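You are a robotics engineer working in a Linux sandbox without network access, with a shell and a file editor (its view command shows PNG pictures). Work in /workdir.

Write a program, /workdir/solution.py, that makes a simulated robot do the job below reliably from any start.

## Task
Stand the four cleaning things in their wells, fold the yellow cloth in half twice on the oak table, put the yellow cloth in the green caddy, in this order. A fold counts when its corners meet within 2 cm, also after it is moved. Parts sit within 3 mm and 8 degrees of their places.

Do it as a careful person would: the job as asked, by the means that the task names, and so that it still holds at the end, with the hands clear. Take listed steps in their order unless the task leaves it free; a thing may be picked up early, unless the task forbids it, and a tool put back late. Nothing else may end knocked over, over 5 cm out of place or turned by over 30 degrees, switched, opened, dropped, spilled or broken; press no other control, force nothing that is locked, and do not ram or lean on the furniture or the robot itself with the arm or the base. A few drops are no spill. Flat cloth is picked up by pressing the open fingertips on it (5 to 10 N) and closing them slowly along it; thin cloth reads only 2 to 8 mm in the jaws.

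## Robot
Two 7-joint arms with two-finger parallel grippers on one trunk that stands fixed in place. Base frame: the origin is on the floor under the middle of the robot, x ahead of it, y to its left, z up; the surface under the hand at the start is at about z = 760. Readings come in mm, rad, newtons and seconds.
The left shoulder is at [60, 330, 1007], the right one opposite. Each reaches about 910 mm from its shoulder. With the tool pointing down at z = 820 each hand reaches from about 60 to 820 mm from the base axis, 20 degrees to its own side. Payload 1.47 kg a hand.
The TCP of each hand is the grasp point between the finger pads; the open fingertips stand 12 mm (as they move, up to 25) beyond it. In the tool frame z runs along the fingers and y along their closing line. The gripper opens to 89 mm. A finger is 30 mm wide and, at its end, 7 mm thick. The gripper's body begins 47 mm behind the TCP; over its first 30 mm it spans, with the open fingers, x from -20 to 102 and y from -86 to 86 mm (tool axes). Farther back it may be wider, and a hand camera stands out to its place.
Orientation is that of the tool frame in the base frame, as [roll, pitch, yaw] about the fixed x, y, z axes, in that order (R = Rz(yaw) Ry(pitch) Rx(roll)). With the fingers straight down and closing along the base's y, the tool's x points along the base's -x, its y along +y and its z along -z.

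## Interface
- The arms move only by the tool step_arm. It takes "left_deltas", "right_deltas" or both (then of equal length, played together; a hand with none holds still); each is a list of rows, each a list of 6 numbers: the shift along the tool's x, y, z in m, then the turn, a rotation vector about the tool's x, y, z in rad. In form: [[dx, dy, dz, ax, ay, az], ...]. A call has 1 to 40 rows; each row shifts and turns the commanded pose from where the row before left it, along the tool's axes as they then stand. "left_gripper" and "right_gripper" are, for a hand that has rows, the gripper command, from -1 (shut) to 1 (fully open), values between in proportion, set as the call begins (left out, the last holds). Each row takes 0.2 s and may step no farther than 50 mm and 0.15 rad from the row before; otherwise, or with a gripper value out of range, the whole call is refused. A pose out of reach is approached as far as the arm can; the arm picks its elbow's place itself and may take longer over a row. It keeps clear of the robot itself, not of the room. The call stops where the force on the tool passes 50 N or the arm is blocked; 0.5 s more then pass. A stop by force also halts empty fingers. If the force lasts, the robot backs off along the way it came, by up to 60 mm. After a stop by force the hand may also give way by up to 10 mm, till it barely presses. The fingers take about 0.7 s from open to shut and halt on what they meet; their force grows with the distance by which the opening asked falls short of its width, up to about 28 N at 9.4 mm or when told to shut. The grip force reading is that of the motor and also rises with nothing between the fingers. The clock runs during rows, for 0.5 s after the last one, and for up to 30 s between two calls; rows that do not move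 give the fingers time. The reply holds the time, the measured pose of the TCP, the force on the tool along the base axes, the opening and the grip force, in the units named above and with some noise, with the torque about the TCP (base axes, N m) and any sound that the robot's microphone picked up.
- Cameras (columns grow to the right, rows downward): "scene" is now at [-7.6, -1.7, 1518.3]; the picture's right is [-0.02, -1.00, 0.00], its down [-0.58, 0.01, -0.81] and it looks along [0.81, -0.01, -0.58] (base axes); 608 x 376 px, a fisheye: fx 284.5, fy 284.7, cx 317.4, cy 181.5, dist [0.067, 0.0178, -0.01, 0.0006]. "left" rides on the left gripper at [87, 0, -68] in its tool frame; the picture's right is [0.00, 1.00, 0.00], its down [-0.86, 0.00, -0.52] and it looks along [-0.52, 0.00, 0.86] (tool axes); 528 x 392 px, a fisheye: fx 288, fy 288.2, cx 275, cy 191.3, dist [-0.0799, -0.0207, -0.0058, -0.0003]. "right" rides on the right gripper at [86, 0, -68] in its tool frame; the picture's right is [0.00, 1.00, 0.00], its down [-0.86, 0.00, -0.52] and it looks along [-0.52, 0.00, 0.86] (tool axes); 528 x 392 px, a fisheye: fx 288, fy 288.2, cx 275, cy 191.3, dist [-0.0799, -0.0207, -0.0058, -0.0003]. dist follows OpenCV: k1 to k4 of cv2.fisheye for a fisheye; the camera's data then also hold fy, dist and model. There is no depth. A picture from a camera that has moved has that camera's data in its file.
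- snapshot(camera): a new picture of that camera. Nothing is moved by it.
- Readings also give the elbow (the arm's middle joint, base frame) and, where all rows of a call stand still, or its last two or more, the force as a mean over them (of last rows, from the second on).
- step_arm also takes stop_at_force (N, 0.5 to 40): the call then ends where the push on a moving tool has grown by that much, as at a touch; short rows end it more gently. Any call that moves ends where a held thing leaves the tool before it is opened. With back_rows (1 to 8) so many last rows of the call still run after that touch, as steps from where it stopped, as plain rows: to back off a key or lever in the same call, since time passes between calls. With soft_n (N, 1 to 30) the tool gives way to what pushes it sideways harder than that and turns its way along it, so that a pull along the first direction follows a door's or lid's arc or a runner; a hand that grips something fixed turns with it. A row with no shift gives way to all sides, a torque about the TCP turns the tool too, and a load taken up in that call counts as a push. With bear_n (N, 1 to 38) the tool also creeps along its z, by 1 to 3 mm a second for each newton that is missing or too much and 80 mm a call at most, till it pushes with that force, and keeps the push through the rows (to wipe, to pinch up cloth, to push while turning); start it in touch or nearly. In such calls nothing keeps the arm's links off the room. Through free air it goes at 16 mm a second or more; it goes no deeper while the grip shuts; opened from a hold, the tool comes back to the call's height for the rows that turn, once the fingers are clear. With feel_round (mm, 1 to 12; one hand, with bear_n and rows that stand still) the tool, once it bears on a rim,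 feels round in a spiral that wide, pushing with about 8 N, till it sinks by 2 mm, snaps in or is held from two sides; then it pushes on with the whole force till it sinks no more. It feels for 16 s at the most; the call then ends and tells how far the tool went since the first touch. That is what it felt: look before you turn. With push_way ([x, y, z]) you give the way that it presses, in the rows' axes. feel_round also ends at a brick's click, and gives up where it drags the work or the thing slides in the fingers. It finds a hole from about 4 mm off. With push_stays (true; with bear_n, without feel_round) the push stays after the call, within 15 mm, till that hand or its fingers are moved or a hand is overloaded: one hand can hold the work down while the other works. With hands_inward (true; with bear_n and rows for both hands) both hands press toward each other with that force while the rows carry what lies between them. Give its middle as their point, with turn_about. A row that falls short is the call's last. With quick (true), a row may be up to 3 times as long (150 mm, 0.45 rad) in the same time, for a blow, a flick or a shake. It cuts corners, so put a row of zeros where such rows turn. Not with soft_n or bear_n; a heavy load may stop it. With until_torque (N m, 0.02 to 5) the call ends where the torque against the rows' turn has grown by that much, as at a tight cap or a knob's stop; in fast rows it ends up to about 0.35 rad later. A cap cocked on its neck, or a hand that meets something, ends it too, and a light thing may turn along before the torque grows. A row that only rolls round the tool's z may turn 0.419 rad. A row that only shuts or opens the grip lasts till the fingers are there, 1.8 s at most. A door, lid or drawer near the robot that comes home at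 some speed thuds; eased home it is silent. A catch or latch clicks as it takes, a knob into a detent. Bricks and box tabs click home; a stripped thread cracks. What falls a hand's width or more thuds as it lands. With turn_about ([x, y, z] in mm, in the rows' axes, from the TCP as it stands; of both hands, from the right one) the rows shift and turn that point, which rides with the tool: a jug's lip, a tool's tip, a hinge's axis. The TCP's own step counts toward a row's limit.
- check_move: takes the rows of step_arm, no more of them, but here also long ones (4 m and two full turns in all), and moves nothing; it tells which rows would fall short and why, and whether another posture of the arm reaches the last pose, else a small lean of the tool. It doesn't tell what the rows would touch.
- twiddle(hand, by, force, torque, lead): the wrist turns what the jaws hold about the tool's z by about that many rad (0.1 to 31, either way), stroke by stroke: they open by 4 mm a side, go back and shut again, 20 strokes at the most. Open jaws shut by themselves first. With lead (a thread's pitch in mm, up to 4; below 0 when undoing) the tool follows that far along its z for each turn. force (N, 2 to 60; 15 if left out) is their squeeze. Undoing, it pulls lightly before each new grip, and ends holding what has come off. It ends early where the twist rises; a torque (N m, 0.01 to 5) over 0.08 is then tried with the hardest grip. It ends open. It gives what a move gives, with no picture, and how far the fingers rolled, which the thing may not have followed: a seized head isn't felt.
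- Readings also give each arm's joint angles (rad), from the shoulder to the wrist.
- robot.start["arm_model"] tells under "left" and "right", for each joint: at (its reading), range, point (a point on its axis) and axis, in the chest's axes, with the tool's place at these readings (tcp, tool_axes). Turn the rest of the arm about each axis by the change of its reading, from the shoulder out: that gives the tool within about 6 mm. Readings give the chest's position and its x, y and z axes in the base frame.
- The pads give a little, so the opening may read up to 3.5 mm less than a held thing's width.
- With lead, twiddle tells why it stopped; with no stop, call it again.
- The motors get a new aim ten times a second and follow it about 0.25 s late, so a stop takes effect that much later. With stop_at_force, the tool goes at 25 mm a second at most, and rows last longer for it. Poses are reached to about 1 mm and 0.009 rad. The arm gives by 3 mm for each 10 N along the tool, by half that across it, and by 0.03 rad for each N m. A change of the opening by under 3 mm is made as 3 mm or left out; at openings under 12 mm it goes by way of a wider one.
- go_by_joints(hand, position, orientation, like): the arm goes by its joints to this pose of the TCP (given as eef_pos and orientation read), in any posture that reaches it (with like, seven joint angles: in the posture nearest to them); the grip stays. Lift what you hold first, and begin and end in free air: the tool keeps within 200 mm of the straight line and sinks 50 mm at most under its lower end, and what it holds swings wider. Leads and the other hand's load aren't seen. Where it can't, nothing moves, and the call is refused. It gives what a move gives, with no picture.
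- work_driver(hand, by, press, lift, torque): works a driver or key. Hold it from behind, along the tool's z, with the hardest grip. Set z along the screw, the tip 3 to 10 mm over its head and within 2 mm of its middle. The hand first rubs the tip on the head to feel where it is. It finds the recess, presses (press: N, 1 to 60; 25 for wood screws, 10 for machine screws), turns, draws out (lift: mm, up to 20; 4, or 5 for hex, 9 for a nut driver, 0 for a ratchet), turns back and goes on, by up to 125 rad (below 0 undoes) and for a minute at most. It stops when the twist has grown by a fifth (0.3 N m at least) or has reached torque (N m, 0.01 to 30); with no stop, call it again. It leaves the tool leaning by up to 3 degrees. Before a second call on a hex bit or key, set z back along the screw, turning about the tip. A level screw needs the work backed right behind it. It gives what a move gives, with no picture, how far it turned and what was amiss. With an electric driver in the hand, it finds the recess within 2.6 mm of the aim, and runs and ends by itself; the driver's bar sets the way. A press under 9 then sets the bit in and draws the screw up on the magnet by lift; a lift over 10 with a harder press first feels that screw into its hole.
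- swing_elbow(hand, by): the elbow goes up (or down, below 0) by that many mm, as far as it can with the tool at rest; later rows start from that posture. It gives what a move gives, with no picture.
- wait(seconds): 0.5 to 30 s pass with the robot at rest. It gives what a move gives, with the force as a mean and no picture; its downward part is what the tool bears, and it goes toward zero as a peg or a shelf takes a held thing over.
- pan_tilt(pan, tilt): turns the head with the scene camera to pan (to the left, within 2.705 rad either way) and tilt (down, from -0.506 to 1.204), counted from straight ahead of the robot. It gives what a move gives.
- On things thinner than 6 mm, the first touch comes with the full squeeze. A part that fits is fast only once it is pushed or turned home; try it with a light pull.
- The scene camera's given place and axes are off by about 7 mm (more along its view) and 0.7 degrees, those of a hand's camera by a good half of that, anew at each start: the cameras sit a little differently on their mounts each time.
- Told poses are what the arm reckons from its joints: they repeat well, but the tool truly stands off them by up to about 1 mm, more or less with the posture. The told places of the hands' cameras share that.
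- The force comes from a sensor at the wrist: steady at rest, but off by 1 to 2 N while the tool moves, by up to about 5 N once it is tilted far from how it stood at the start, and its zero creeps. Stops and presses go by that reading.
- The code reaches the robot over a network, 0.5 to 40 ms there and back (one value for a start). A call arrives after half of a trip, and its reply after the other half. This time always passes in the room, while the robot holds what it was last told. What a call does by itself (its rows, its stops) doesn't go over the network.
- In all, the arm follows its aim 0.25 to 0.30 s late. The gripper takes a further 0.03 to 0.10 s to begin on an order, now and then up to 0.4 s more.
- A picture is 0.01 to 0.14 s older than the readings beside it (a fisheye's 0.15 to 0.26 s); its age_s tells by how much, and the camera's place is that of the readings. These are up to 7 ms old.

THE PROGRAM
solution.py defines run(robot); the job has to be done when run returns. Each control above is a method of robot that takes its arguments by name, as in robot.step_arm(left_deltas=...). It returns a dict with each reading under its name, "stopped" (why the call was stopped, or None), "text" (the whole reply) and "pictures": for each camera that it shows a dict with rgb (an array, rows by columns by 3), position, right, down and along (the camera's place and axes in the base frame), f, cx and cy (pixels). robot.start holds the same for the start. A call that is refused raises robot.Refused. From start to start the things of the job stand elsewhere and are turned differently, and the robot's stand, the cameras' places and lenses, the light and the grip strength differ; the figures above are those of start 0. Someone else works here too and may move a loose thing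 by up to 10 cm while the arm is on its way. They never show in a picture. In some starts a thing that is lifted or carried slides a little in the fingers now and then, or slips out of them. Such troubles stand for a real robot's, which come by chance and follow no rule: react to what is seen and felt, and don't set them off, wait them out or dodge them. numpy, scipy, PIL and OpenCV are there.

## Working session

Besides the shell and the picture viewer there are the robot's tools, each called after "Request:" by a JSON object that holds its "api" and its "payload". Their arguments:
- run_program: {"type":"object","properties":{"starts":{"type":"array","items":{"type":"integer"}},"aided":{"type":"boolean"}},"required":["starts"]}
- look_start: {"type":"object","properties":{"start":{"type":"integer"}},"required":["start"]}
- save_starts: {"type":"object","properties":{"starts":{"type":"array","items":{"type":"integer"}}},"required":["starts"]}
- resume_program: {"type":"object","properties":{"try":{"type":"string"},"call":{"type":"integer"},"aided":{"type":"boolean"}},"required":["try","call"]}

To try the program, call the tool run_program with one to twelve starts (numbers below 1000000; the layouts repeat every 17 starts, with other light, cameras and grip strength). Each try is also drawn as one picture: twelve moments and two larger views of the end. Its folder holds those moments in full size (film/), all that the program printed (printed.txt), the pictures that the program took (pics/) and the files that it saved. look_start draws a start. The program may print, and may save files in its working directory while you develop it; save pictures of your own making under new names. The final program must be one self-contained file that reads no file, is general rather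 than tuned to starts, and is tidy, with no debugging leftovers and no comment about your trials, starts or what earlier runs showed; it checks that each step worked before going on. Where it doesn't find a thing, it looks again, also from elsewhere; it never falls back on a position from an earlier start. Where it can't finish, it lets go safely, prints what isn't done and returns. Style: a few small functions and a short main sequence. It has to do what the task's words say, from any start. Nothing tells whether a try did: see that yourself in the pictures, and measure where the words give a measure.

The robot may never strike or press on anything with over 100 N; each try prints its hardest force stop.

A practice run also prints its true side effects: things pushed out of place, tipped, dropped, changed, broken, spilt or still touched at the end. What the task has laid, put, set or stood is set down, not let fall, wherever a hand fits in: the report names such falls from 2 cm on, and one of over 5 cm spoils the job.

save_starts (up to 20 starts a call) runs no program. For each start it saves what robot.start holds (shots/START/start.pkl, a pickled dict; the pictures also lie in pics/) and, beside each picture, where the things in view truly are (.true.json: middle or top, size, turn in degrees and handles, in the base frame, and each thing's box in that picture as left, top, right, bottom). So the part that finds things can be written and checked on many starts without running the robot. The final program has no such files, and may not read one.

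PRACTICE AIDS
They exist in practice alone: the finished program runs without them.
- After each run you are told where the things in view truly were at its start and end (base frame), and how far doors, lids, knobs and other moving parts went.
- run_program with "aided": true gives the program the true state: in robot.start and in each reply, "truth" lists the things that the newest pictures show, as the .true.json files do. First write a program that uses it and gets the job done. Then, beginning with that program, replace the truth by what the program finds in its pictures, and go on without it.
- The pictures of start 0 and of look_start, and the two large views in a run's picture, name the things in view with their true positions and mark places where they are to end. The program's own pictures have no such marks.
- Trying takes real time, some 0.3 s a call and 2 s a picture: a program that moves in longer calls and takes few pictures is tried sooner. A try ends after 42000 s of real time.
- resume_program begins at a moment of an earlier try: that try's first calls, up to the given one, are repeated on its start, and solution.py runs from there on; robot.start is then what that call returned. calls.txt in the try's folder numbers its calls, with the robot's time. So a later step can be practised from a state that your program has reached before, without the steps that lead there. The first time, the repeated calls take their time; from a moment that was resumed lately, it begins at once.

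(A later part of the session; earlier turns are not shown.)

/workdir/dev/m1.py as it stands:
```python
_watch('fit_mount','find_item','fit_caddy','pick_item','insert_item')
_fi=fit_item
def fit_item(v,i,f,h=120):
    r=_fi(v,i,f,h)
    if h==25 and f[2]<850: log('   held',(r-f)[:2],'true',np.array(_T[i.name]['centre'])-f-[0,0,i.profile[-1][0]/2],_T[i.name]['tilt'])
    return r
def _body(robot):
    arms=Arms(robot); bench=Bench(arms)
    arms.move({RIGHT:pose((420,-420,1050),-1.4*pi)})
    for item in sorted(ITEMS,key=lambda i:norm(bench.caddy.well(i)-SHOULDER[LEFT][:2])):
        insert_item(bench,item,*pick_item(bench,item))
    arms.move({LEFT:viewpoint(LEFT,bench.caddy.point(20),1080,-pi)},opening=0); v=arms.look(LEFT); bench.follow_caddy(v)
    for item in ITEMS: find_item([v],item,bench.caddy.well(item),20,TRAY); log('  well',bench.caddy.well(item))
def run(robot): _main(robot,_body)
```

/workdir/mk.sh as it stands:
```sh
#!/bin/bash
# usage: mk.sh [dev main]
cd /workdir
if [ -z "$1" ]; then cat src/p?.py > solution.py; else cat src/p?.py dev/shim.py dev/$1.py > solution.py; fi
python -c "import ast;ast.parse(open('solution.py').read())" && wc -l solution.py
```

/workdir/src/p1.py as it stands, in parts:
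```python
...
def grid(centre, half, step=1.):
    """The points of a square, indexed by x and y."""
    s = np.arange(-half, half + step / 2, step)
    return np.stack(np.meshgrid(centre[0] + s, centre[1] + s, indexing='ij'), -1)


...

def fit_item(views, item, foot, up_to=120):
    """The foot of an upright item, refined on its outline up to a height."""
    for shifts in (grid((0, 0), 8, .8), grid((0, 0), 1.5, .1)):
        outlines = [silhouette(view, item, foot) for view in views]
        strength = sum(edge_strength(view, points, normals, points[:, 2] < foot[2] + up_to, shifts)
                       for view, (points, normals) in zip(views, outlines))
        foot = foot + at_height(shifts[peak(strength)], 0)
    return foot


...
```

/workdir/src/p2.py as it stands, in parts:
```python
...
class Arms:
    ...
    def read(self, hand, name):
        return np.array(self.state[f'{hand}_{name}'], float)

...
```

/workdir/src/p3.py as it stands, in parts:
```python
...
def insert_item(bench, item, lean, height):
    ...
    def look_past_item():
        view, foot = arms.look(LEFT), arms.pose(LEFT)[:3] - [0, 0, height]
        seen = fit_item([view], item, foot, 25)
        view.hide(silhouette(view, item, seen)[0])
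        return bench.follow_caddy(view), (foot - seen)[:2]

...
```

```bash
cd /workdir; cat dev/b2.py dev/l7.py dev/e22.py
```

```text
import numpy as np, cv2, pickle, time
from scipy.spatial.transform import Rotation as Rot
pi=np.pi
DOWN=np.diag([-1.,1,-1]); TABLE=760.
SH={'left':np.array([60.,330,1007]),'right':np.array([60.,-330,1007])}
LOG=open('log.txt','w')
def log(*a):
    print(*[np.round(x,2).tolist() if isinstance(x,(np.ndarray,float)) else x for x in a],file=LOG,flush=True)
def unit(v): return np.asarray(v,float)/np.linalg.norm(v)
def ang(v): return np.arctan2(v[1],v[0])
def dirn(a): return np.array([np.cos(a),np.sin(a)])
def wrap(a,lo=-pi,per=2*pi): return (a-lo)%per+lo
def P(xy,z,yaw,lean=(0,0)): return np.array([xy[0],xy[1],z,yaw,*lean],float)
def axes(q): return Rot.from_rotvec([q[5],-q[4],0]).as_matrix()@Rot.from_euler('z',q[3]).as_matrix()@DOWN
def tip(w): return float(np.interp(w,[0,18,31,44,67,89],[24.5,25.3,24.9,23.6,19.6,12.5]))
def fit_yaw(h,xy,yaw,per=2*pi):
    az=ang(np.array(xy[:2])-SH[h][:2]); return wrap(yaw,az-2*pi,per)
class B:
    def __init__(s,robot):
        s.r=robot; s.s=robot.start; s.t0=time.time(); s.truth=robot.start.get('truth')
    def take(s,rep):
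        if 'left_eef_pos' in rep: s.s=rep
        if rep.get('truth'): s.truth=rep['truth']
        return rep
    def pose(s,h):
        p=np.array(s.s[h+'_eef_pos'],float); R=Rot.from_euler('xyz',s.s[h+'_orientation']).as_matrix()
        z=R[:,2]; lean=z[:2]/(np.hypot(*z[:2])+1e-12)*np.arccos(np.clip(-z[2],-1,1))
        x=axes(P(p,0,0,lean)).T@R[:,0]
        guess=ang(p-SH[h])+s.s[h+'_joint angles'][6]*(1 if h=='left' else -1)-pi
        return P(p,p[2],wrap(-ang(x),guess-pi),lean)
    def rows(s,Q):
        return [[*map(float,axes(a).T@(b[:3]-a[:3])/1000),*map(float,Rot.from_matrix(axes(a).T@axes(b)).as_rotvec())] for a,b in zip(Q,Q[1:])]
    def move(s,step=45,width=None,**kw):
        ways={h:[s.pose(h),*np.atleast_2d(kw.pop(h))] for h in('left','right') if h in kw}
        full={h:[w[0]] for h,w in ways.items()}
        for k in range(len(next(iter(ways.values())))-1):
            n=max(1,*[int(np.ceil(max(np.linalg.norm((w[k+1]-w[k])[:3])/step,np.linalg.norm((w[k+1]-w[k])[3:])/0.135))) for w in ways.values()])
            for h,w in ways.items(): full[h]+=list(np.linspace(w[k],w[k+1],n+1)[1:])
        rows={h:s.rows(f) for h,f in full.items()}
        for i in range(0,len(next(iter(rows.values()))),40):
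            a={h+'_deltas':r[i:i+40] for h,r in rows.items()}
            if width is not None: a.update({h+'_gripper':float(np.clip(width/44.4-1,-1,1)) for h in rows})
            rep=s.take(s.r.step_arm(**a,**kw))
            if rep['stopped']:
                if 'as much as was asked' not in rep['stopped']: log('STOPPED',rep['stopped'][:200])
                break
        else:
            for h,w in ways.items():
                e=s.pose(h)-w[-1]
                if np.linalg.norm(e[:3])>6 or np.linalg.norm(e[3:])>.05: log('SHORT',h,e,rep['text'][:150] if not rep['text'].startswith('t:') else '')
        return rep
    def go(s,h,q,**kw): return s.move(**{h:q},**kw)
    def still(s,hs,n=3,width=None,**kw):
        a={h+'_deltas':[[0]*6]*n for h in hs}
        if width is not None: a.update({h+'_gripper':float(np.clip(width/44.4-1,-1,1)) for h in hs})
        return s.take(s.r.step_arm(**a,**kw))
    def snap(s,c): return Cam(s.take(s.r.snapshot(camera=c))['pictures'][c])
    def thing(s,name): return [x for x in s.truth if x['name']==name][0]
    def show(s,tag='',*hs):
        log(tag,'t',s.s['t'],'wall',round(time.time()-s.t0),*[f"{h[0]} {s.s[h+'_eef_pos']} F{s.s[h+'_contact_force']} w{s.s[h+'_grip_width']} g{s.s[h+'_gripper_force']}" for h in hs or('left','right')])
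    def oc(s,tag=''):
        c=s.thing('yellow cloth'); log('   cloth',tag,np.array(c['own_corners']).astype(int).tolist(),c['lies_open'],c['top_z']); return np.array(c['own_corners'])
    def pinch(s,h,q,w=55,f=7):
        s.go(h,P(q,TABLE+tip(w)+10,q[3],q[4:]),width=w)
        s.go(h,P(q,TABLE+tip(w)-8,q[3],q[4:]),stop_at_force=3,step=4)
        s.still([h],2,bear_n=f); s.still([h],2,bear_n=f,width=0)
        q=s.pose(h); q[2]+=10; s.take(s.r.step_arm(**{h+'_deltas':[[0,0,-.01,0,0,0]],h+'_gripper':-1.})); s.show('held',h)
def cmask(im):
    f=cv2.GaussianBlur(im,(0,0),1).astype(float)+2
    return (f[...,1]/f[...,0]>.64)&(f[...,1]/f[...,0]<1.1)&(f[...,2]/f[...,1]<.68)&(f[...,0]>30)
def bisect(cam,p,r=25):
    m=cmask(cam.ortho(p[0]-40,p[0]+40,p[1]-40,p[1]+40,761))
    I,J=np.nonzero(m); v=np.stack([40-I,40-J],1); v=v[np.linalg.norm(v,axis=1)<r].mean(0)
    return unit(v)
def wrist(h,q):
    z=axes(q)[:,2]; w=q[:3]-247*z-SH[h]; a=w@z
    return np.hypot(a,np.linalg.norm(w-a*z)-76)
def reach(h,q,lim=620):
    q=q.copy(); out=unit(q[:2]-SH[h][:2])
    for _ in range(60):
        if wrist(h,q)<=lim: break
        q[4:]+=.02*out
    return q
def azim(h,p): return ang(np.asarray(p[:2])-SH[h][:2])
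def front_edge(cam,y):
    f=cv2.GaussianBlur(cam.ortho(250,500,y-100,y+100,TABLE),(0,0),1).astype(float)+2
    m=((f[...,1]/f[...,0]<.6)&(f[...,2]/f[...,1]<.55)).mean(1)
    return 500-np.nonzero(m>.5)[0].max()
def caddy_right(b):
    t=b.thing('green caddy'); a=np.radians(t['yaw'])
    return t['centre'][1]-126*abs(np.sin(a))-96*abs(np.cos(a))
CENT=np.array([[586.0, -190.0], [640.0, -189.0], [547.0, -363.0], [502.0, -245.0], [473.0, -270.0], [547.0, -99.0], [468.0, -270.0], [598.0, -306.0], [684.0, -161.0], [632.0, -227.0], [577.0, -186.0], [594.0, -161.0], [608.0, -329.0], [590.0, -317.0], [550.0, -303.0], [579.0, -235.0], [564.0, -162.0]])
def which(b): return int(np.argmin(np.linalg.norm(CENT-b.thing('yellow cloth')['centre'][:2],axis=1)))
def look(b,c,z=1000):
    y=b.pose('right')[3]
    yaw=-.15 if y>-pi/2 else -pi
    q=P(c,z,yaw,-.4*dirn(yaw))
    b.go('right',reach('right',q)); return b.snap('right')
def pair(m,s,h,yl=-pi/2,yr=-1.5*pi,a=pi/2):
    m=np.array(m,float)
    return dict(left=reach('left',P(m+s/2*dirn(a),TABLE+25+h,yl)),right=reach('right',P(m-s/2*dirn(a),TABLE+25+h,yr)))
def seq(*ps): return {h:[p[h] for p in ps] for h in ps[0]}
class Fail(Exception): pass
BOTH=('left','right'); YL=YR=-1.5*pi
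def rot(v,a): return np.array([[np.cos(a),-np.sin(a)],[np.sin(a),np.cos(a)]])@v
def G(h,p,hh,yaw,lean=(0,0),lim=620):
    q=P(p,TABLE+hh,yaw,lean); out=unit(q[:2]-SH[h][:2])
    for _ in range(60):
        t=q.copy(); t[:3]-=24.5*axes(q)[:,2]
        if wrist(h,t)<=lim: break
        q[4:]+=.02*out
    return t
def mv(b,*ps,free=False,**kw):
    r=b.move(**seq(*ps),**kw)
    if r['stopped'] and free and 'left the tool' in r['stopped']: r=b.move(**seq(*ps),**kw)
    if r['stopped']: raise Fail('stopped')
    err=lambda:max(np.linalg.norm((b.pose(h)-ps[-1][h])[:3]) for h in ps[-1])
    if 12<err()<60: log('RETRY',*[(b.s[h+'_contact_force'],b.s[h+'_joint angles']) for h in ps[-1]]); b.move(**seq(ps[-1]),**kw)
    if err()>12: raise Fail('short')
def rowcall(b,rows,width=None,**kw):
    a={h+'_deltas':[list(map(float,r)) for r in rows[h]] for h in rows}
    if width is not None: a.update({h+'_gripper':float(np.clip(width/44.4-1,-1,1)) for h in rows})
    return b.take(b.r.step_arm(**a,**kw))
def tq(b,h): return (axes(b.pose(h)).T@b.s[h+'_torque'])[0]
def oc(b): return np.array(b.thing('yellow cloth')['own_corners'])[:,:2]
def st(b,tag,hs=BOTH):
    c=b.thing('yellow cloth')
    log(tag,np.array(c['own_corners']).astype(int).tolist(),c['lies_open'],*[f"{h[0]}{np.round(b.s[h+'_eef_pos']).astype(int).tolist()} F{b.s[h+'_contact_force'][2]} w{b.s[h+'_grip_width']} g{b.s[h+'_gripper_force']}" for h in hs],'t',b.s['t'],'wall',round(time.time()-b.t0))
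def gaps(b,tag):
    o=np.array(b.thing('yellow cloth')['own_corners']); log('==',tag,'03 12 01 23',[round(float(np.linalg.norm(o[i]-o[j]))) for i,j in((0,3),(1,2),(0,1),(2,3))],'max',round(float(np.linalg.norm(o[:,None]-o,axis=2).max())),'open',b.thing('yellow cloth')['lies_open'],'top',b.thing('yellow cloth')['top_z'],o.astype(int).tolist(),'t',b.s['t']); return o[:,:2]
def up(b,hs,d): return {h:reach(h,b.pose(h)+[0,0,d,0,0,0],642) for h in hs}
def press(b,hs,f=8):
    t0={h:tq(b,h) for h in hs}; b.still(hs,5,bear_n=f); L=[]
    for _ in range(3):
        t={h:tq(b,h)-t0[h] for h in hs}; L.append([round(x,2) for x in t.values()])
        if max(map(abs,t.values()))<.07 and min(b.s[h+'_contact_force'][2] for h in hs)>f/2: break
        rowcall(b,{h:[[0,0,0,.07*t[h],0,0],[0]*6,[0]*6] for h in hs},bear_n=f)
    log('  level',np.array(L),[b.s[h+'_contact_force'][2] for h in hs])
def spot(h,p,yaw,w,a=0):
    ax=dirn(yaw); ax*=np.sign(ax@(p-SH[h][:2]))
    while wrist(h,G(h,p,20,yaw,a*ax,999))>640 and a<.6: a+=.02
    if a: p=p+8*ax*min(1,a/.1); log('  lean',h,a)
    return lambda hh:G(h,p,hh+15*np.sin(a)+tip(w)-24.5,yaw,a*ax,999)
def pinch(b,S,w,f=8):
    hs=list(S); mv(b,{h:reach(h,S[h](60),642) for h in hs},{h:S[h](7) for h in hs},width=w,free=True)
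    press(b,hs,f); b.still(hs,2,bear_n=f,width=0); st(b,' shut',hs)
    rowcall(b,{h:[[*axes(b.pose(h)).T@[0,0,.012],0,0,0]] for h in hs})
    return {h:b.s[h+'_grip_width'] for h in hs}
def unpinch(b,hs,w,f=7,slide=None):
    b.still(hs,4,bear_n=f)
    for ww in(w/2,w):
        rowcall(b,{h:[[*(axes(b.pose(h)).T@[*slide,0]/4000 if slide is not None else [0,0,0]),0,0,0]]*2 for h in hs},width=ww,bear_n=f)
    st(b,' opened',hs); mv(b,up(b,hs,50),free=True,step=25)
def top(b,c):
    y=b.pose('right')[3]; yaw=-.15 if y>-pi/2 else -pi
    b.go('right',reach('right',P(np.array(c[:2])+(40 if yaw>-1 else -40)*np.array([1,0]),1000,yaw,-.4*dirn(yaw))),width=0); return b.snap('right')
def edge(cam,p,d,r=60):
    s=np.arange(-r,r,.5); m=cmask(cam.ortho(p[0]-r,p[0]+r,p[1]-r,p[1]+r,762)); m=cv2.morphologyEx(m.astype(np.uint8),cv2.MORPH_OPEN,np.ones((9,9)))
    v=np.clip((r-s[:,None]*d).astype(int),0,2*r-1); k=m[v[:,0],v[:,1]]
    return p+d*s[np.nonzero(k)[0].max()]
def drag(b,p,d,goal,d2,h='right'):
    y1=-pi; y2=y1+wrap(ang(d2)-ang(d)); p=p+20*d; goal=goal+20*d2
    a=G(h,p,7,y1,lim=640); mv(b,{h:G(h,p,70,y1,lim=640)},{h:a},width=0,free=True); b.still([h],4,bear_n=3)
    q=b.pose(h); e=G(h,goal,7,y2,a[4:],lim=999); e[2]=q[2]
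    b.go(h,e,step=20,bear_n=3); st(b,' dragged',[h]); mv(b,up(b,[h],50),free=True)
def two(m,s,h,a=pi/2,ll=(0,0),lr=(0,0),yl=YL):
    m=np.array(m,float); return dict(left=G('left',m+s/2*dirn(a),h,yl+a-pi/2,ll),right=G('right',m-s/2*dirn(a),h,YR+a-pi/2,lr))
def stretch(b,T,s,smax):
    F=lambda:(b.s['right_contact_force'][1]-b.s['left_contact_force'][1])/2
    f0=F(); L=[]
    while True:
        s+=7; mv(b,T(s)); L.append(round(F()-f0,1))
        if L[-1]>.6: break
        if s>smax: raise Fail('slack')
    log('  span',s,L); return s-8
def tipxy(b,h): q=b.pose(h); return (q[:3]+24.5*axes(q)[:,2])[:2]
def park(b,xe,yl): mv(b,dict(left=reach('left',P([xe+30,yl+170],960,YL))),free=True)
def letgo(b):
    b.still(BOTH,1,width=25); mv(b,{h:reach(h,b.pose(h)+np.r_[-40*axes(b.pose(h))[:,2],0,0,0]+[0,0,30,0,0,0],642) for h in BOTH},free=True,step=25)
def outline(cam,c,r=220):
    m=cmask(cam.ortho(c[0]-r,c[0]+r,c[1]-r,c[1]+r,763)); m=cv2.morphologyEx(m.astype(np.uint8),cv2.MORPH_OPEN,np.ones((5,5)))
    k=max(cv2.findContours(m,cv2.RETR_EXTERNAL,cv2.CHAIN_APPROX_NONE)[0],key=cv2.contourArea)[:,0]
    return np.array([c[0]+r,c[1]+r])-k[:,::-1]
def side(O,p,sg):
    # direction of the outline leaving corner p; sg=+1 counterclockwise
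    A=np.sum(O[:,0]*np.roll(O[:,1],-1)-O[:,1]*np.roll(O[:,0],-1)); i=np.argmin(np.linalg.norm(O-p,axis=1))
    Q=O[(i+int(sg*np.sign(A))*np.arange(8,90))%len(O)]; Q=Q[np.linalg.norm(Q-p,axis=1)<72]
    e=np.linalg.svd(Q-Q.mean(0))[2][0]; e*=np.sign(e@(Q.mean(0)-p)); return Q.mean(0)+e*((p-Q.mean(0))@e),e
XE=[435,435,435,385,335,385,385,435,485,435,435,435,435,385,385,435,435]
Y0=[50,50,-100,0,0,50,-50,-50,50,0,0,0,-50,-100,-150,-50,0]
def hem(b,h,k,cam,W,y0):
    sg=1 if h=='left' else -1
    for d,i in((29,5),(44,5),(58,6)):
        o=oc(b); c,e=side(outline(cam,o[k]),o[k],sg); p=c+d*e+i*rot(e,sg*pi/2); yaw=y0+wrap(ang(e)-pi)
        S=spot(h,p,yaw,W); log('  hem',h,p,np.degrees(ang(e))); w=pinch(b,{h:S},W)[h]
        if 1.5<w: return tipxy(b,h),yaw
        mv(b,up(b,[h],-6)); unpinch(b,[h],W+6); W=50
    raise Fail('hem')
def spread(b,W=42):
    k=which(b); xe=XE[k]
    c=np.array(b.thing('yellow cloth')['centre']); yl=min(caddy_right(b)-(110 if k in(1,11) else 30),Y0[k]-50,-60)
    mv(b,dict(right=reach('right',P(c-[20,0,0],1000,-pi,(.4,0))),left=P([400,330],1050,YL)),width=0)
    cam=b.snap('right'); o=oc(b); log('xe',xe,'yl',yl); st(b,'heap')
    for depth in(40,60):
        o=oc(b); c=np.array(b.thing('yellow cloth')['centre']); far=np.linalg.norm(o[3]-[30,0]-SH['left'][:2])
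        sh=np.array([xe+180,yl-35])-o[3]; sh[0]=min(sh[0],0)
        if far<725 or np.linalg.norm(sh)<45: break
        O=outline(cam,c); d=unit(sh); v=O-c[:2]; p=c[:2]+d*max(0,(v@d)[abs(v@rot(d,pi/2))<18].max()-depth); log('lobe',p,sh)
        mv(b,{'right':G('right',p,80,-pi)},{'right':G('right',p,20,-pi)},free=True); b.still(['right'],8,bear_n=4)
        b.go('right',b.pose('right')+[*sh,0,0,0,0],step=20,bear_n=4); st(b,' dragged',['right']); mv(b,up(b,['right'],50),free=True)
        cam=top(b,c[:2]+sh)
    mv(b,dict(right=P(oc(b)[2]+[0,-120],900,-pi)))
    p,yaw=hem(b,'left',3,cam,W,YL); mv(b,dict(left=G('left',p,25,yaw,.5*dirn(yaw+pi))))
    mv(b,dict(right=P(oc(b)[2]+[-30,-30],900,-pi,(.2,0)))); cam=b.snap('right')
    hem(b,'right',2,cam,W,-pi/2)
    y=yl-147; H=285
    T=lambda x,s,h: dict(left=G('left',[xe+x,y+s/2],h,YL,(0,-.15*(h>20))),right=G('right',[xe+x,y-s/2],h,-pi/2,(0,.15*(h>20))))
    mv(b,up(b,BOTH,90),T(60,245,H),step=30)
    s=stretch(b,lambda s:T(60,s,H),245,315)+2; st(b,' hang')
    mv(b,*[T(x,s,h) for x,h in((-50,H),(-50,90),(60,35),(250,22))],step=35); mv(b,T(258,s,7),step=12); st(b,' laid')
    unpinch(b,BOTH,W+10,slide=[15,0])
    return xe,y,yl
def Q(p,R,near):
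    z=R[:,2]; lean=z[:2]/(np.hypot(*z[:2])+1e-12)*np.arccos(np.clip(-z[2],-1,1))
    x=axes(P(p,0,0,lean)).T@R[:,0]; t=np.array(p,float)-24.5*z
    return P(t,t[2],wrap(-ang(x),near-pi),lean)
def fold1(b,xe,y,yl,W):
    park(b,xe,yl); cam=top(b,[xe+150,y]); o=gaps(b,'FLAT'); S={}; E={}
    for h,i,sg in(('left',0,-1),('right',1,1)):
        e=rot(unit(o[0]-o[1]),-pi/2); n=rot(e,sg*pi/2); p=edge(cam,o[i]+145*e,-n,40)+9*n
        S[h]=spot(h,p,YL+ang(e),W); E[h]=e
    w=pinch(b,S,W); o2=oc(b); legs=[(o2[i]-tipxy(b,h))@e for h,i in(('left',0),('left',3),('right',1),('right',2))]; log('== legs',W,w,np.array(legs))
    b.snap('left'); b.snap('right')
    H=160; m=np.array([xe+170,y])
    mv(b,two(m,252,H),step=25); s=stretch(b,lambda s:two(m,s,H),252,300)+3; gaps(b,'hang1'); b.snap('left'); b.snap('right'); b.snap('scene')
    L=lambda dx,h:two([xe+45+dx,y],s,h)
    mv(b,L(150,160),L(125,112),L(68,50),L(0,8),step=25); letgo(b)
    park(b,xe,yl); return top(b,[xe+90,y])
def box(cam,c,e):
    O=outline(cam,c).astype(np.float32); (cx,cy),(w,h),a=cv2.minAreaRect(O); a=ang(e)+wrap(np.radians(a)-ang(e),-pi/4,pi/2); e=dirn(a)
    u=O@e; v=O@rot(e,pi/2); log('  box',np.array([cx,cy,np.ptp(u),np.ptp(v),np.degrees(a)])); return np.array([cx,cy]),e,np.ptp(u),np.ptp(v)
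def slide(b,c,yaw,way,w=76,h='right'):
    mv(b,{h:G(h,c,70,yaw)},{h:G(h,c,-1,yaw)},width=w,free=True); b.still([h],5,bear_n=4); q=b.pose(h)
    b.go(h,[P(p,q[2],yaw+t) for p,t in way],step=20,bear_n=4); mv(b,up(b,[h],70),free=True)
def turn_strip(b,cam,xe,y,yl,ov):
    gaps(b,'FOLD1'); c,e,L,Wd=box(cam,[xe+90,y],dirn(-pi/2)); t=-ang(e); yg=yl-85
    slide(b,c,-pi+ang(e)+pi/2,[([xe+125,y],.2*t),([xe+155,y],.45*t),([xe+155,y],t),([xe+L/2-ov,yg],t)])
    for i in range(3):
        cam=top(b,[xe+90,yg]); gaps(b,'TURNED'); c,e,L,Wd=box(cam,[xe+115,yg],dirn(0)); over=xe-(c[0]-L/2)
        if abs(over-ov)<3 and abs(ang(e))<.04 or i==2: return c,e,L,Wd,over
        slide(b,c,-pi/2+ang(e),[(c+[over-ov,0],-ang(e))])
def scoop(b,xe,y,az=0,W=50):
    h='left'; p=.35; R0=axes(P([0,0],0,YL+az,pi/2*dirn(az))); x=xe-4-15*abs(az)+W/2*np.sin(p); z=-26+W/2*np.cos(p)
    def F(k,z,pitch,y=y): return {h:Q([x+k,y,TABLE+z],Rot.from_rotvec([0,pitch,0]).as_matrix()@R0,YL)}
    mv(b,dict(right=P([xe+150,y-330],1000,-pi),left=reach(h,P([xe-20,y+60],960,YL))),width=W)
    mv(b,F(-50,120,.45),F(-50,z,p),F(0,z,p),step=30); b.snap(h); mv(b,F(0,z+24,p),step=12); b.snap(h); b.still([h],1,width=0); st(b,' face',[h]); b.snap(h)
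    return F,x
def fold2(b,cam,xe,y,yl,cc,hz,ov):
    c,e,L,Wd,over=turn_strip(b,cam,xe,y,yl,ov); h='left'; PF=1.5; t0=50
    yg=c[1]+Wd/2-t0-L/2*e[1]; az=np.clip((yg+140)/400,-.35,0); F,x=scoop(b,xe,yg,az); s0=over-7-15*abs(az)
    d=0
    while d<100 and wrist(h,F(280-2*s0-cc-d,hz,PF)[h])>625: d+=5
    log('depth',s0,'az',az,'pull',d)
    if d: mv(b,F(-d/2,35,.55),F(-d-15,55,.7),step=20)
    mv(b,F(-d-(20 if d else 0),85,1.0),F(-d+10,120,1.3),F(-d+60,125,PF),step=20); gaps(b,'mid')
    b.snap(h); b.snap('scene')
    o=oc(b); Fc=(o[1]+o[2])/2; k=Fc[0]-s0-cc-x; yg=Fc[1]-t0; log('goal',x+k,yg)
    mv(b,F(k-55,100,PF,yg),F(k-15,55,PF,yg),F(k,hz,PF,yg),step=15); gaps(b,'laid2'); b.snap(h)
    b.still([h],1,width=36); mv(b,F(k+8,hz+45,PF-.1,yg),free=True,step=12)
    mv(b,dict(left=reach('left',P([xe+30,yl+250],960,YL))),free=True); cam=top(b,[Fc[0]-72,yl-85]); gaps(b,'FOLD2'); return cam
def transfer(b,cam,xe,yl):
    o=oc(b); c=np.array(b.thing('yellow cloth')['centre'][:2]); c,e,L,Wd=box(cam,c,dirn(0)); u=rot(e,pi/4); t=o[np.argmax(o@u)]; c=t-100*u
    turn=pi-ang(u); h='right'; yg=yl-105
    slide(b,c,YR+ang(e),[([max(c[0],xe+110),yg],.2),([xe+110,yg],turn),([xe+63,yg],turn)],70)
    top(b,[xe+40,yg]); o=gaps(b,'EDGE')
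    F,x=scoop(b,xe,o.mean(0)[1]); h='left'; yaw=YL
    mv(b,F(5,60,.7),F(35,150,1.2),F(55,240,1.4),step=25); mv(b,{h:G(h,[xe+60,yg+110],280,yaw,(0,0),630)},step=25); gaps(b,'hang3'); b.snap(h); b.snap('scene')
    tr=[x for x in b.truth if x['name']=='green caddy' and 'top' in x][0]; c=np.array(tr['top'][:2]); a=np.radians(tr['yaw'])
    g=min((dirn(a+pi/4),dirn(a-pi/4)),key=lambda g:g[0]-.1*g[1]); yaw=YL+ang(-g)
    L=lambda k,z,t=0:{h:G(h,c+k*g,z+4,yaw,-t*g,640)}
    mv(b,L(-92,280),L(-92,180),step=30); b.snap('scene'); mv(b,L(-55,148),L(15,78,.2),L(62,8,.4),step=20); gaps(b,'laid3'); b.snap(h)
    b.still([h],1,width=22); mv(b,L(72,25,.5),L(72,90,.4),free=True,step=15); b.go(h,reach(h,P(c-[40,0],1000,-pi,(.4,0))),width=0); b.snap(h); gaps(b,'MOVED')
def run(robot):
    b=B(robot); k=which(b); robot.pan_tilt(pan=-.1,tilt=.85); xe,y,yl=spread(b)
    cam=fold1(b,xe,y,yl,72)
    cam=fold2(b,cam,xe,y,yl,8,20,29); transfer(b,cam,xe,yl)
```

```bash
cd /workdir; python - <<'E'
s=open('src/p1.py').read()
s=s.replace('''def fit_item(views, item, foot, up_to=120):
    """The foot of an upright item, refined on its outline up to a height."""
    for shifts in (grid((0, 0), 8, .8), grid((0, 0), 1.5, .1)):''','''def fit_item(views, item, foot, up_to=120, half=8):
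    """The foot of an upright item, refined on its outline up to a height."""
    for shifts in (grid((0, 0), half, .8), grid((0, 0), 1.2, .1)):''')
open('src/p1.py','w').write(s)
s=open('src/p3.py').read()
s=s.replace("seen = fit_item([view], item, foot, 25)","seen = fit_item([view], item, foot, 25, 4)")
open('src/p3.py','w').write(s)
s=open('dev/m1.py').read()
s=s.replace("def fit_item(v,i,f,h=120):\n    r=_fi(v,i,f,h)","def fit_item(v,i,f,h=120,half=8):\n    r=_fi(v,i,f,h,half)")
open('dev/m1.py','w').write(s)
E
./mk.sh m1
```

```text
616 solution.py
```

Request:
{"api": "run_program", "payload": {"starts": [37,40,43,44,46,47,49,50], "aided": true}}

```text
start 37: the program ran to its end; ended at 136 s after 85 calls; force stops 0; side effects: none; picture: runs/029_start37/film.png
truly, at the start (base frame, mm): green caddy middle [554.0, 147.0, 773.0], turned -94.0 degrees; screen spray middle [693.0, 365.0, 818.0], turned -27.0 degrees; alcohol bottle middle [568.0, 331.0, 805.0], turned 143.0 degrees; swab tube middle [456.0, 327.0, 804.0], turned -67.0 degrees; lens brush middle [595.0, 384.0, 805.0], turned -98.0 degrees; yellow cloth middle [502.0, -245.0, 777.0], its own corners [[535.0, -168.0, 771.0], [476.0, -237.0, 761.0], [454.0, -360.0, 761.0], [599.0, -231.0, 761.0]], 24% lying open; green caddy top [552.0, 118.0, 764.0], turned -94.0 degrees; fan tester switch middle [705.0, 8.0, 788.0], turned to -9.0 degrees (shut -9.0, open 9.0); fan tester middle [740.0, 0.0, 776.0], turned -90.0 degrees; mains connector middle [715.0, 123.0, 767.0], turned 0.0 degrees; fan tester battery middle [782.0, 0.0, 771.0], turned -90.0 degrees; current dial middle [827.0, 73.0, 825.0], turned to -0.0 degrees (shut 0.0, open 240.0)
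truly, at the end (base frame, mm): green caddy middle [555.0, 146.0, 773.0], turned -94.0 degrees; screen spray middle [628.0, 236.0, 822.0], turned -40.0 degrees; alcohol bottle middle [572.0, 239.0, 809.0], turned -151.0 degrees; swab tube middle [525.0, 243.0, 808.0], turned -42.0 degrees; lens brush middle [483.0, 245.0, 809.0], turned 81.0 degrees; yellow cloth middle [502.0, -245.0, 777.0], its own corners [[535.0, -168.0, 771.0], [476.0, -237.0, 761.0], [454.0, -360.0, 761.0], [599.0, -231.0, 761.0]], 24% lying open; oak table top [920.0, -370.0, 760.0], turned -90.0 degrees; green caddy top [553.0, 117.0, 764.0], turned -94.0 degrees; mains connector middle [715.0, 123.0, 767.0], turned 0.0 degrees; fan tester switch middle [705.0, 8.0, 788.0], turned to -9.0 degrees (shut -9.0, open 9.0); fan tester middle [740.0, 0.0, 776.0], turned -90.0 degrees; current dial middle [827.0, 73.0, 825.0], turned to -0.0 degrees (shut 0.0, open 240.0); load switch middle [829.0, 131.0, 818.0], turned to -9.0 degrees (shut -9.0, open 9.0); fan tester battery middle [782.0, 0.0, 771.0], turned -90.0 degrees; cover screw middle [565.0, -688.0, 799.0], turned -94.0 degrees; load tester middle [864.0, 100.0, 789.0], turned -90.0 degrees
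truly, parts that move: fan tester switch turns from -9 (shut) to 9 (open) degrees: -9 at the start, -9 to -9 on the way, -9 at the end; current dial turns from 0 (shut) to 240 (open) degrees: -0 at the start, -0 to -0 on the way, -0 at the end; load switch turns from -9 (shut) to 9 (open) degrees: -9 at the start, -9 to -9 on the way, -9 at the end; power block switch turns from -9 (shut) to 9 (open) degrees: -9 at the start, -9 to -9 on the way, -9 at the end

start 40: the program ran to its end; ended at 155 s after 102 calls; force stops 0; side effects: none; picture: runs/029_start40/film.png
truly, at the start (base frame, mm): green caddy middle [534.0, 80.0, 773.0], turned -98.0 degrees; screen spray middle [402.0, 386.0, 818.0], turned -33.0 degrees; alcohol bottle middle [500.0, 369.0, 805.0], turned 42.0 degrees; swab tube middle [550.0, 303.0, 804.0], turned 35.0 degrees; lens brush middle [695.0, 321.0, 805.0], turned -124.0 degrees; yellow cloth middle [468.0, -270.0, 774.0], its own corners [[473.0, -204.0, 768.0], [436.0, -271.0, 761.0], [483.0, -402.0, 761.0], [534.0, -187.0, 761.0]], 27% lying open; green caddy top [529.0, 51.0, 764.0], turned -98.0 degrees; fan tester switch middle [705.0, -42.0, 788.0], turned to -9.0 degrees (shut -9.0, open 9.0)
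truly, at the end (base frame, mm): green caddy middle [535.0, 80.0, 773.0], turned -99.0 degrees; screen spray middle [615.0, 163.0, 822.0], turned -50.0 degrees; alcohol bottle middle [559.0, 171.0, 809.0], turned 27.0 degrees; swab tube middle [513.0, 179.0, 808.0], turned 37.0 degrees; lens brush middle [472.0, 184.0, 809.0], turned -143.0 degrees; yellow cloth middle [468.0, -270.0, 774.0], its own corners [[473.0, -204.0, 768.0], [436.0, -271.0, 761.0], [483.0, -402.0, 761.0], [534.0, -187.0, 761.0]], 27% lying open; oak table top [920.0, -420.0, 760.0], turned -90.0 degrees; green caddy top [530.0, 51.0, 764.0], turned -99.0 degrees; fan tester switch middle [705.0, -42.0, 788.0], turned to -9.0 degrees (shut -9.0, open 9.0); mains connector middle [715.0, 73.0, 767.0], turned 0.0 degrees; fan tester middle [740.0, -50.0, 776.0], turned -90.0 degrees; current dial middle [827.0, 23.0, 825.0], turned to -0.0 degrees (shut 0.0, open 240.0); fan tester battery middle [782.0, -50.0, 771.0], turned -90.0 degrees; load switch middle [829.0, 81.0, 818.0], turned to -9.0 degrees (shut -9.0, open 9.0); load tester middle [864.0, 50.0, 789.0], turned -90.0 degrees; parts dish middle [715.0, -590.0, 770.0], turned -90.0 degrees
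truly, parts that move: fan tester switch turns from -9 (shut) to 9 (open) degrees: -9 at the start, -9 to -9 on the way, -9 at the end; load switch turns from -9 (shut) to 9 (open) degrees: -9 at the start, -9 to -9 on the way, -9 at the end; current dial turns from 0 (shut) to 240 (open) degrees: -0 at the start, -0 to -0 on the way, -0 at the end; power block switch turns from -9 (shut) to 9 (open) degrees: -9 at the start, -9 to -9 on the way, -9 at the end

start 43: the program ran to its end; ended at 158 s after 102 calls; force stops 0; side effects: none; picture: runs/029_start43/film.png
truly, at the start (base frame, mm): green caddy middle [589.0, 88.0, 773.0], turned -104.0 degrees; screen spray middle [508.0, 404.0, 818.0], turned 110.0 degrees; alcohol bottle middle [564.0, 286.0, 805.0], turned -66.0 degrees; swab tube middle [493.0, 274.0, 804.0], turned 23.0 degrees; lens brush middle [748.0, 409.0, 805.0], turned -86.0 degrees; yellow cloth middle [632.0, -227.0, 776.0], its own corners [[601.0, -157.0, 761.0], [595.0, -242.0, 761.0], [652.0, -354.0, 775.0], [689.0, -143.0, 761.0]], 26% lying open; green caddy top [582.0, 60.0, 764.0], turned -104.0 degrees
truly, at the end (base frame, mm): green caddy middle [592.0, 86.0, 773.0], turned -104.0 degrees; screen spray middle [680.0, 161.0, 822.0], turned 86.0 degrees; alcohol bottle middle [626.0, 175.0, 809.0], turned -26.0 degrees; swab tube middle [580.0, 186.0, 808.0], turned 32.0 degrees; lens brush middle [539.0, 197.0, 809.0], turned -152.0 degrees; yellow cloth middle [632.0, -227.0, 776.0], its own corners [[601.0, -157.0, 761.0], [595.0, -242.0, 761.0], [652.0, -354.0, 775.0], [689.0, -143.0, 761.0]], 26% lying open; oak table top [970.0, -370.0, 760.0], turned -90.0 degrees; green caddy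 top [584.0, 58.0, 764.0], turned -104.0 degrees; fan tester switch middle [755.0, 8.0, 788.0], turned to -9.0 degrees (shut -9.0, open 9.0); mains connector middle [765.0, 123.0, 767.0], turned 0.0 degrees; fan tester middle [790.0, 0.0, 776.0], turned -90.0 degrees; fan tester battery middle [832.0, 0.0, 771.0], turned -90.0 degrees; current dial middle [877.0, 73.0, 825.0], turned to -0.0 degrees (shut 0.0, open 240.0); load switch middle [879.0, 131.0, 818.0], turned to -9.0 degrees (shut -9.0, open 9.0); load tester middle [914.0, 100.0, 789.0], turned -90.0 degrees
truly, parts that move: fan tester switch turns from -9 (shut) to 9 (open) degrees: -9 at the start, -9 to -9 on the way, -9 at the end; current dial turns from 0 (shut) to 240 (open) degrees: -0 at the start, -0 to -0 on the way, -0 at the end; load switch turns from -9 (shut) to 9 (open) degrees: -9 at the start, -9 to -9 on the way, -9 at the end; power block switch turns from -9 (shut) to 9 (open) degrees: -9 at the start, -9 to -9 on the way, -9 at the end

start 44: the program ran to its end; ended at 155 s after 101 calls; force stops 0; side effects: none; picture: runs/029_start44/film.png
truly, at the start (base frame, mm): green caddy middle [552.0, 147.0, 773.0], turned -91.0 degrees; screen spray middle [729.0, 434.0, 818.0], turned 142.0 degrees; alcohol bottle middle [712.0, 151.0, 805.0], turned 37.0 degrees; swab tube middle [567.0, 341.0, 804.0], turned -79.0 degrees; lens brush middle [691.0, 222.0, 805.0], turned -98.0 degrees; yellow cloth middle [577.0, -186.0, 776.0], its own corners [[580.0, -130.0, 769.0], [535.0, -189.0, 761.0], [580.0, -310.0, 761.0], [661.0, -107.0, 761.0]], 27% lying open; green caddy top [551.0, 118.0, 764.0], turned -91.0 degrees
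truly, at the end (base frame, mm): green caddy middle [554.0, 147.0, 773.0], turned -91.0 degrees; screen spray middle [622.0, 239.0, 822.0], turned 126.0 degrees; alcohol bottle middle [568.0, 241.0, 809.0], turned 52.0 degrees; swab tube middle [519.0, 241.0, 808.0], turned -82.0 degrees; lens brush middle [478.0, 243.0, 809.0], turned 175.0 degrees; yellow cloth middle [577.0, -186.0, 776.0], its own corners [[580.0, -130.0, 769.0], [535.0, -189.0, 761.0], [580.0, -310.0, 761.0], [661.0, -107.0, 761.0]], 27% lying open; oak table top [970.0, -370.0, 760.0], turned -90.0 degrees; green caddy top [553.0, 118.0, 764.0], turned -91.0 degrees; fan tester switch middle [755.0, 8.0, 788.0], turned to -9.0 degrees (shut -9.0, open 9.0); mains connector middle [765.0, 123.0, 767.0], turned 0.0 degrees; fan tester middle [790.0, 0.0, 776.0], turned -90.0 degrees; current dial middle [877.0, 73.0, 825.0], turned to -0.0 degrees (shut 0.0, open 240.0); load switch middle [879.0, 131.0, 818.0], turned to -9.0 degrees (shut -9.0, open 9.0); fan tester battery middle [832.0, 0.0, 771.0], turned -90.0 degrees
truly, parts that move: fan tester switch turns from -9 (shut) to 9 (open) degrees: -9 at the start, -9 to -9 on the way, -9 at the end; current dial turns from 0 (shut) to 240 (open) degrees: -0 at the start, -0 to -0 on the way, -0 at the end; load switch turns from -9 (shut) to 9 (open) degrees: -9 at the start, -9 to -9 on the way, -9 at the end; power block switch turns from -9 (shut) to 9 (open) degrees: -9 at the start, -9 to -9 on the way, -9 at the end

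start 46: the program ran to its end; ended at 147 s after 94 calls; force stops 0; side effects: none; picture: runs/029_start46/film.png
truly, at the start (base frame, mm): green caddy middle [568.0, -21.0, 773.0], turned -81.0 degrees; screen spray middle [751.0, 321.0, 818.0], turned 107.0 degrees; alcohol bottle middle [545.0, 352.0, 805.0], turned 34.0 degrees; swab tube middle [536.0, 206.0, 804.0], turned 127.0 degrees; lens brush middle [669.0, 215.0, 805.0], turned -100.0 degrees; yellow cloth middle [608.0, -329.0, 776.0], its own corners [[602.0, -260.0, 770.0], [571.0, -327.0, 761.0], [609.0, -451.0, 764.0], [700.0, -263.0, 761.0]], 27% lying open; green caddy top [573.0, -50.0, 764.0], turned -81.0 degrees; fan tester switch middle [755.0, -42.0, 788.0], turned to -9.0 degrees (shut -9.0, open 9.0)
truly, at the end (base frame, mm): green caddy middle [569.0, -22.0, 773.0], turned -81.0 degrees; screen spray middle [619.0, 81.0, 822.0], turned 122.0 degrees; alcohol bottle middle [564.0, 72.0, 809.0], turned 39.0 degrees; swab tube middle [517.0, 65.0, 808.0], turned 149.0 degrees; lens brush middle [477.0, 58.0, 809.0], turned -105.0 degrees; yellow cloth middle [608.0, -329.0, 776.0], its own corners [[602.0, -260.0, 770.0], [571.0, -327.0, 761.0], [609.0, -451.0, 764.0], [700.0, -263.0, 761.0]], 27% lying open; oak table top [970.0, -420.0, 760.0], turned -90.0 degrees; green caddy top [574.0, -50.0, 764.0], turned -81.0 degrees; fan tester switch middle [755.0, -42.0, 788.0], turned to -9.0 degrees (shut -9.0, open 9.0); fan tester middle [790.0, -50.0, 776.0], turned -90.0 degrees; mains connector middle [765.0, 74.0, 767.0], turned 0.0 degrees; fan tester battery middle [832.0, -50.0, 771.0], turned -90.0 degrees; current dial middle [877.0, 23.0,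 825.0], turned to -0.0 degrees (shut 0.0, open 240.0); load switch middle [879.0, 81.0, 818.0], turned to -9.0 degrees (shut -9.0, open 9.0); load tester middle [914.0, 50.0, 789.0], turned -90.0 degrees
truly, parts that move: fan tester switch turns from -9 (shut) to 9 (open) degrees: -9 at the start, -9 to -9 on the way, -9 at the end; load switch turns from -9 (shut) to 9 (open) degrees: -9 at the start, -9 to -9 on the way, -9 at the end; current dial turns from 0 (shut) to 240 (open) degrees: -0 at the start, -0 to -0 on the way, -0 at the end; power block switch turns from -9 (shut) to 9 (open) degrees: -9 at the start, -9 to -9 on the way, -9 at the end

start 47: the program ran to its end; ended at 168 s after 110 calls; force stops 0; side effects: none; picture: runs/029_start47/film.png
truly, at the start (base frame, mm): green caddy middle [546.0, 8.0, 773.0], turned -89.0 degrees; screen spray middle [439.0, 278.0, 818.0], turned 171.0 degrees; alcohol bottle middle [774.0, 129.0, 805.0], turned 175.0 degrees; swab tube middle [584.0, 246.0, 804.0], turned 39.0 degrees; lens brush middle [687.0, 153.0, 805.0], turned -61.0 degrees; yellow cloth middle [590.0, -317.0, 776.0], its own corners [[612.0, -248.0, 761.0], [553.0, -302.0, 761.0], [550.0, -438.0, 761.0], [698.0, -287.0, 761.0]], 27% lying open; green caddy top [546.0, -21.0, 764.0], turned -89.0 degrees
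truly, at the end (base frame, mm): green caddy middle [549.0, 6.0, 773.0], turned -90.0 degrees; screen spray middle [616.0, 101.0, 822.0], turned 168.0 degrees; alcohol bottle middle [560.0, 101.0, 809.0], turned -168.0 degrees; swab tube middle [512.0, 99.0, 808.0], turned 47.0 degrees; lens brush middle [471.0, 100.0, 809.0], turned 73.0 degrees; yellow cloth middle [590.0, -317.0, 776.0], its own corners [[612.0, -248.0, 761.0], [553.0, -302.0, 761.0], [550.0, -438.0, 761.0], [698.0, -287.0, 761.0]], 27% lying open; oak table top [920.0, -470.0, 760.0], turned -90.0 degrees; green caddy top [550.0, -23.0, 764.0], turned -90.0 degrees; fan tester switch middle [705.0, -92.0, 788.0], turned to -9.0 degrees (shut -9.0, open 9.0); mains connector middle [715.0, 23.0, 767.0], turned 0.0 degrees; fan tester middle [740.0, -100.0, 776.0], turned -90.0 degrees; fan tester battery middle [782.0, -100.0, 771.0], turned -90.0 degrees; current dial middle [827.0, -27.0, 825.0], turned to -0.0 degrees (shut 0.0, open 240.0); load switch middle [829.0, 31.0, 818.0], turned to -9.0 degrees (shut -9.0, open 9.0); load tester middle [864.0, 0.0, 789.0], turned -90.0 degrees
truly, parts that move: fan tester switch turns from -9 (shut) to 9 (open) degrees: -9 at the start, -9 to -9 on the way, -9 at the end; load switch turns from -9 (shut) to 9 (open) degrees: -9 at the start, -9 to -9 on the way, -9 at the end; current dial turns from 0 (shut) to 240 (open) degrees: -0 at the start, -0 to -0 on the way, -0 at the end

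start 49: the program ran to its end; ended at 164 s after 102 calls; force stops 0; side effects: none; picture: runs/029_start49/film.png
truly, at the start (base frame, mm): green caddy middle [571.0, 46.0, 773.0], turned -87.0 degrees; screen spray middle [623.0, 341.0, 818.0], turned 77.0 degrees; alcohol bottle middle [567.0, 255.0, 805.0], turned 153.0 degrees; swab tube middle [761.0, 267.0, 804.0], turned -140.0 degrees; lens brush middle [802.0, 322.0, 805.0], turned -115.0 degrees; yellow cloth middle [579.0, -235.0, 776.0], its own corners [[555.0, -160.0, 761.0], [535.0, -248.0, 761.0], [624.0, -363.0, 761.0], [650.0, -136.0, 761.0]], 29% lying open; green caddy top [573.0, 17.0, 764.0], turned -87.0 degrees
truly, at the end (base frame, mm): green caddy middle [571.0, 46.0, 773.0], turned -87.0 degrees; screen spray middle [631.0, 143.0, 822.0], turned 75.0 degrees; alcohol bottle middle [576.0, 140.0, 809.0], turned -133.0 degrees; swab tube middle [529.0, 137.0, 808.0], turned -120.0 degrees; lens brush middle [488.0, 136.0, 809.0], turned 168.0 degrees; yellow cloth middle [579.0, -235.0, 776.0], its own corners [[555.0, -160.0, 761.0], [535.0, -248.0, 761.0], [624.0, -363.0, 761.0], [650.0, -136.0, 761.0]], 29% lying open; oak table top [970.0, -420.0, 760.0], turned -90.0 degrees; green caddy top [573.0, 17.0, 764.0], turned -87.0 degrees; fan tester switch middle [755.0, -42.0, 788.0], turned to -9.0 degrees (shut -9.0, open 9.0); mains connector middle [765.0, 73.0, 767.0], turned 0.0 degrees; fan tester middle [790.0, -50.0, 776.0], turned -90.0 degrees; fan tester battery middle [832.0, -50.0, 771.0], turned -90.0 degrees; current dial middle [877.0, 23.0, 825.0], turned to -0.0 degrees (shut 0.0, open 240.0); load switch middle [879.0, 81.0, 818.0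], turned to -9.0 degrees (shut -9.0, open 9.0); load tester middle [914.0, 50.0, 789.0], turned -90.0 degrees
truly, parts that move: current dial turns from 0 (shut) to 240 (open) degrees: -0 at the start, -0 to -0 on the way, -0 at the end; load switch turns from -9 (shut) to 9 (open) degrees: -9 at the start, -9 to -9 on the way, -9 at the end; fan tester switch turns from -9 (shut) to 9 (open) degrees: -9 at the start, -9 to -9 on the way, -9 at the end; power block switch turns from -9 (shut) to 9 (open) degrees: -9 at the start, -9 to -9 on the way, -9 at the end

start 50: the program ran to its end; ended at 127 s after 85 calls; force stops 0; side effects: none; picture: runs/029_start50/film.png
truly, at the start (base frame, mm): green caddy middle [585.0, 153.0, 773.0], turned -90.0 degrees; screen spray middle [722.0, 419.0, 818.0], turned 24.0 degrees; alcohol bottle middle [572.0, 388.0, 805.0], turned 172.0 degrees; swab tube middle [737.0, 303.0, 804.0], turned 144.0 degrees; lens brush middle [657.0, 381.0, 805.0], turned -113.0 degrees; yellow cloth middle [564.0, -162.0, 775.0], its own corners [[593.0, -96.0, 765.0], [531.0, -148.0, 761.0], [517.0, -282.0, 761.0], [671.0, -125.0, 761.0]], 29% lying open; green caddy top [585.0, 124.0, 764.0], turned -90.0 degrees; fan tester switch middle [755.0, 8.0, 788.0], turned to -9.0 degrees (shut -9.0, open 9.0)
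truly, at the end (base frame, mm): green caddy middle [586.0, 153.0, 773.0], turned -90.0 degrees; screen spray middle [653.0, 247.0, 822.0], turned 15.0 degrees; alcohol bottle middle [597.0, 247.0, 809.0], turned 165.0 degrees; swab tube middle [550.0, 247.0, 808.0], turned 170.0 degrees; lens brush middle [508.0, 247.0, 809.0], turned 1.0 degrees; yellow cloth middle [564.0, -162.0, 775.0], its own corners [[593.0, -96.0, 765.0], [531.0, -148.0, 761.0], [517.0, -282.0, 761.0], [671.0, -125.0, 761.0]], 29% lying open; oak table top [970.0, -370.0, 760.0], turned -90.0 degrees; green caddy top [586.0, 124.0, 764.0], turned -90.0 degrees; mains connector middle [765.0, 124.0, 767.0], turned 0.0 degrees; fan tester switch middle [755.0, 8.0, 788.0], turned to -9.0 degrees (shut -9.0, open 9.0); fan tester middle [790.0, 0.0, 776.0], turned -90.0 degrees; load switch middle [879.0, 131.0, 818.0], turned to -9.0 degrees (shut -9.0, open 9.0); current dial middle [877.0, 73.0, 825.0], turned to -0.0 degrees (shut 0.0, open 240.0); fan tester battery middle [832.0, 0.0, 771.0], turned -90.0 degrees; load tester middle [914.0, 100.0, 789.0], turned -90.0 degrees
truly, parts that move: fan tester switch turns from -9 (shut) to 9 (open) degrees: -9 at the start, -9 to -9 on the way, -9 at the end; current dial turns from 0 (shut) to 240 (open) degrees: -0 at the start, -0 to -0 on the way, -0 at the end; load switch turns from -9 (shut) to 9 (open) degrees: -9 at the start, -9 to -9 on the way, -9 at the end; power block switch turns from -9 (shut) to 9 (open) degrees: -9 at the start, -9 to -9 on the way, -9 at the end
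```

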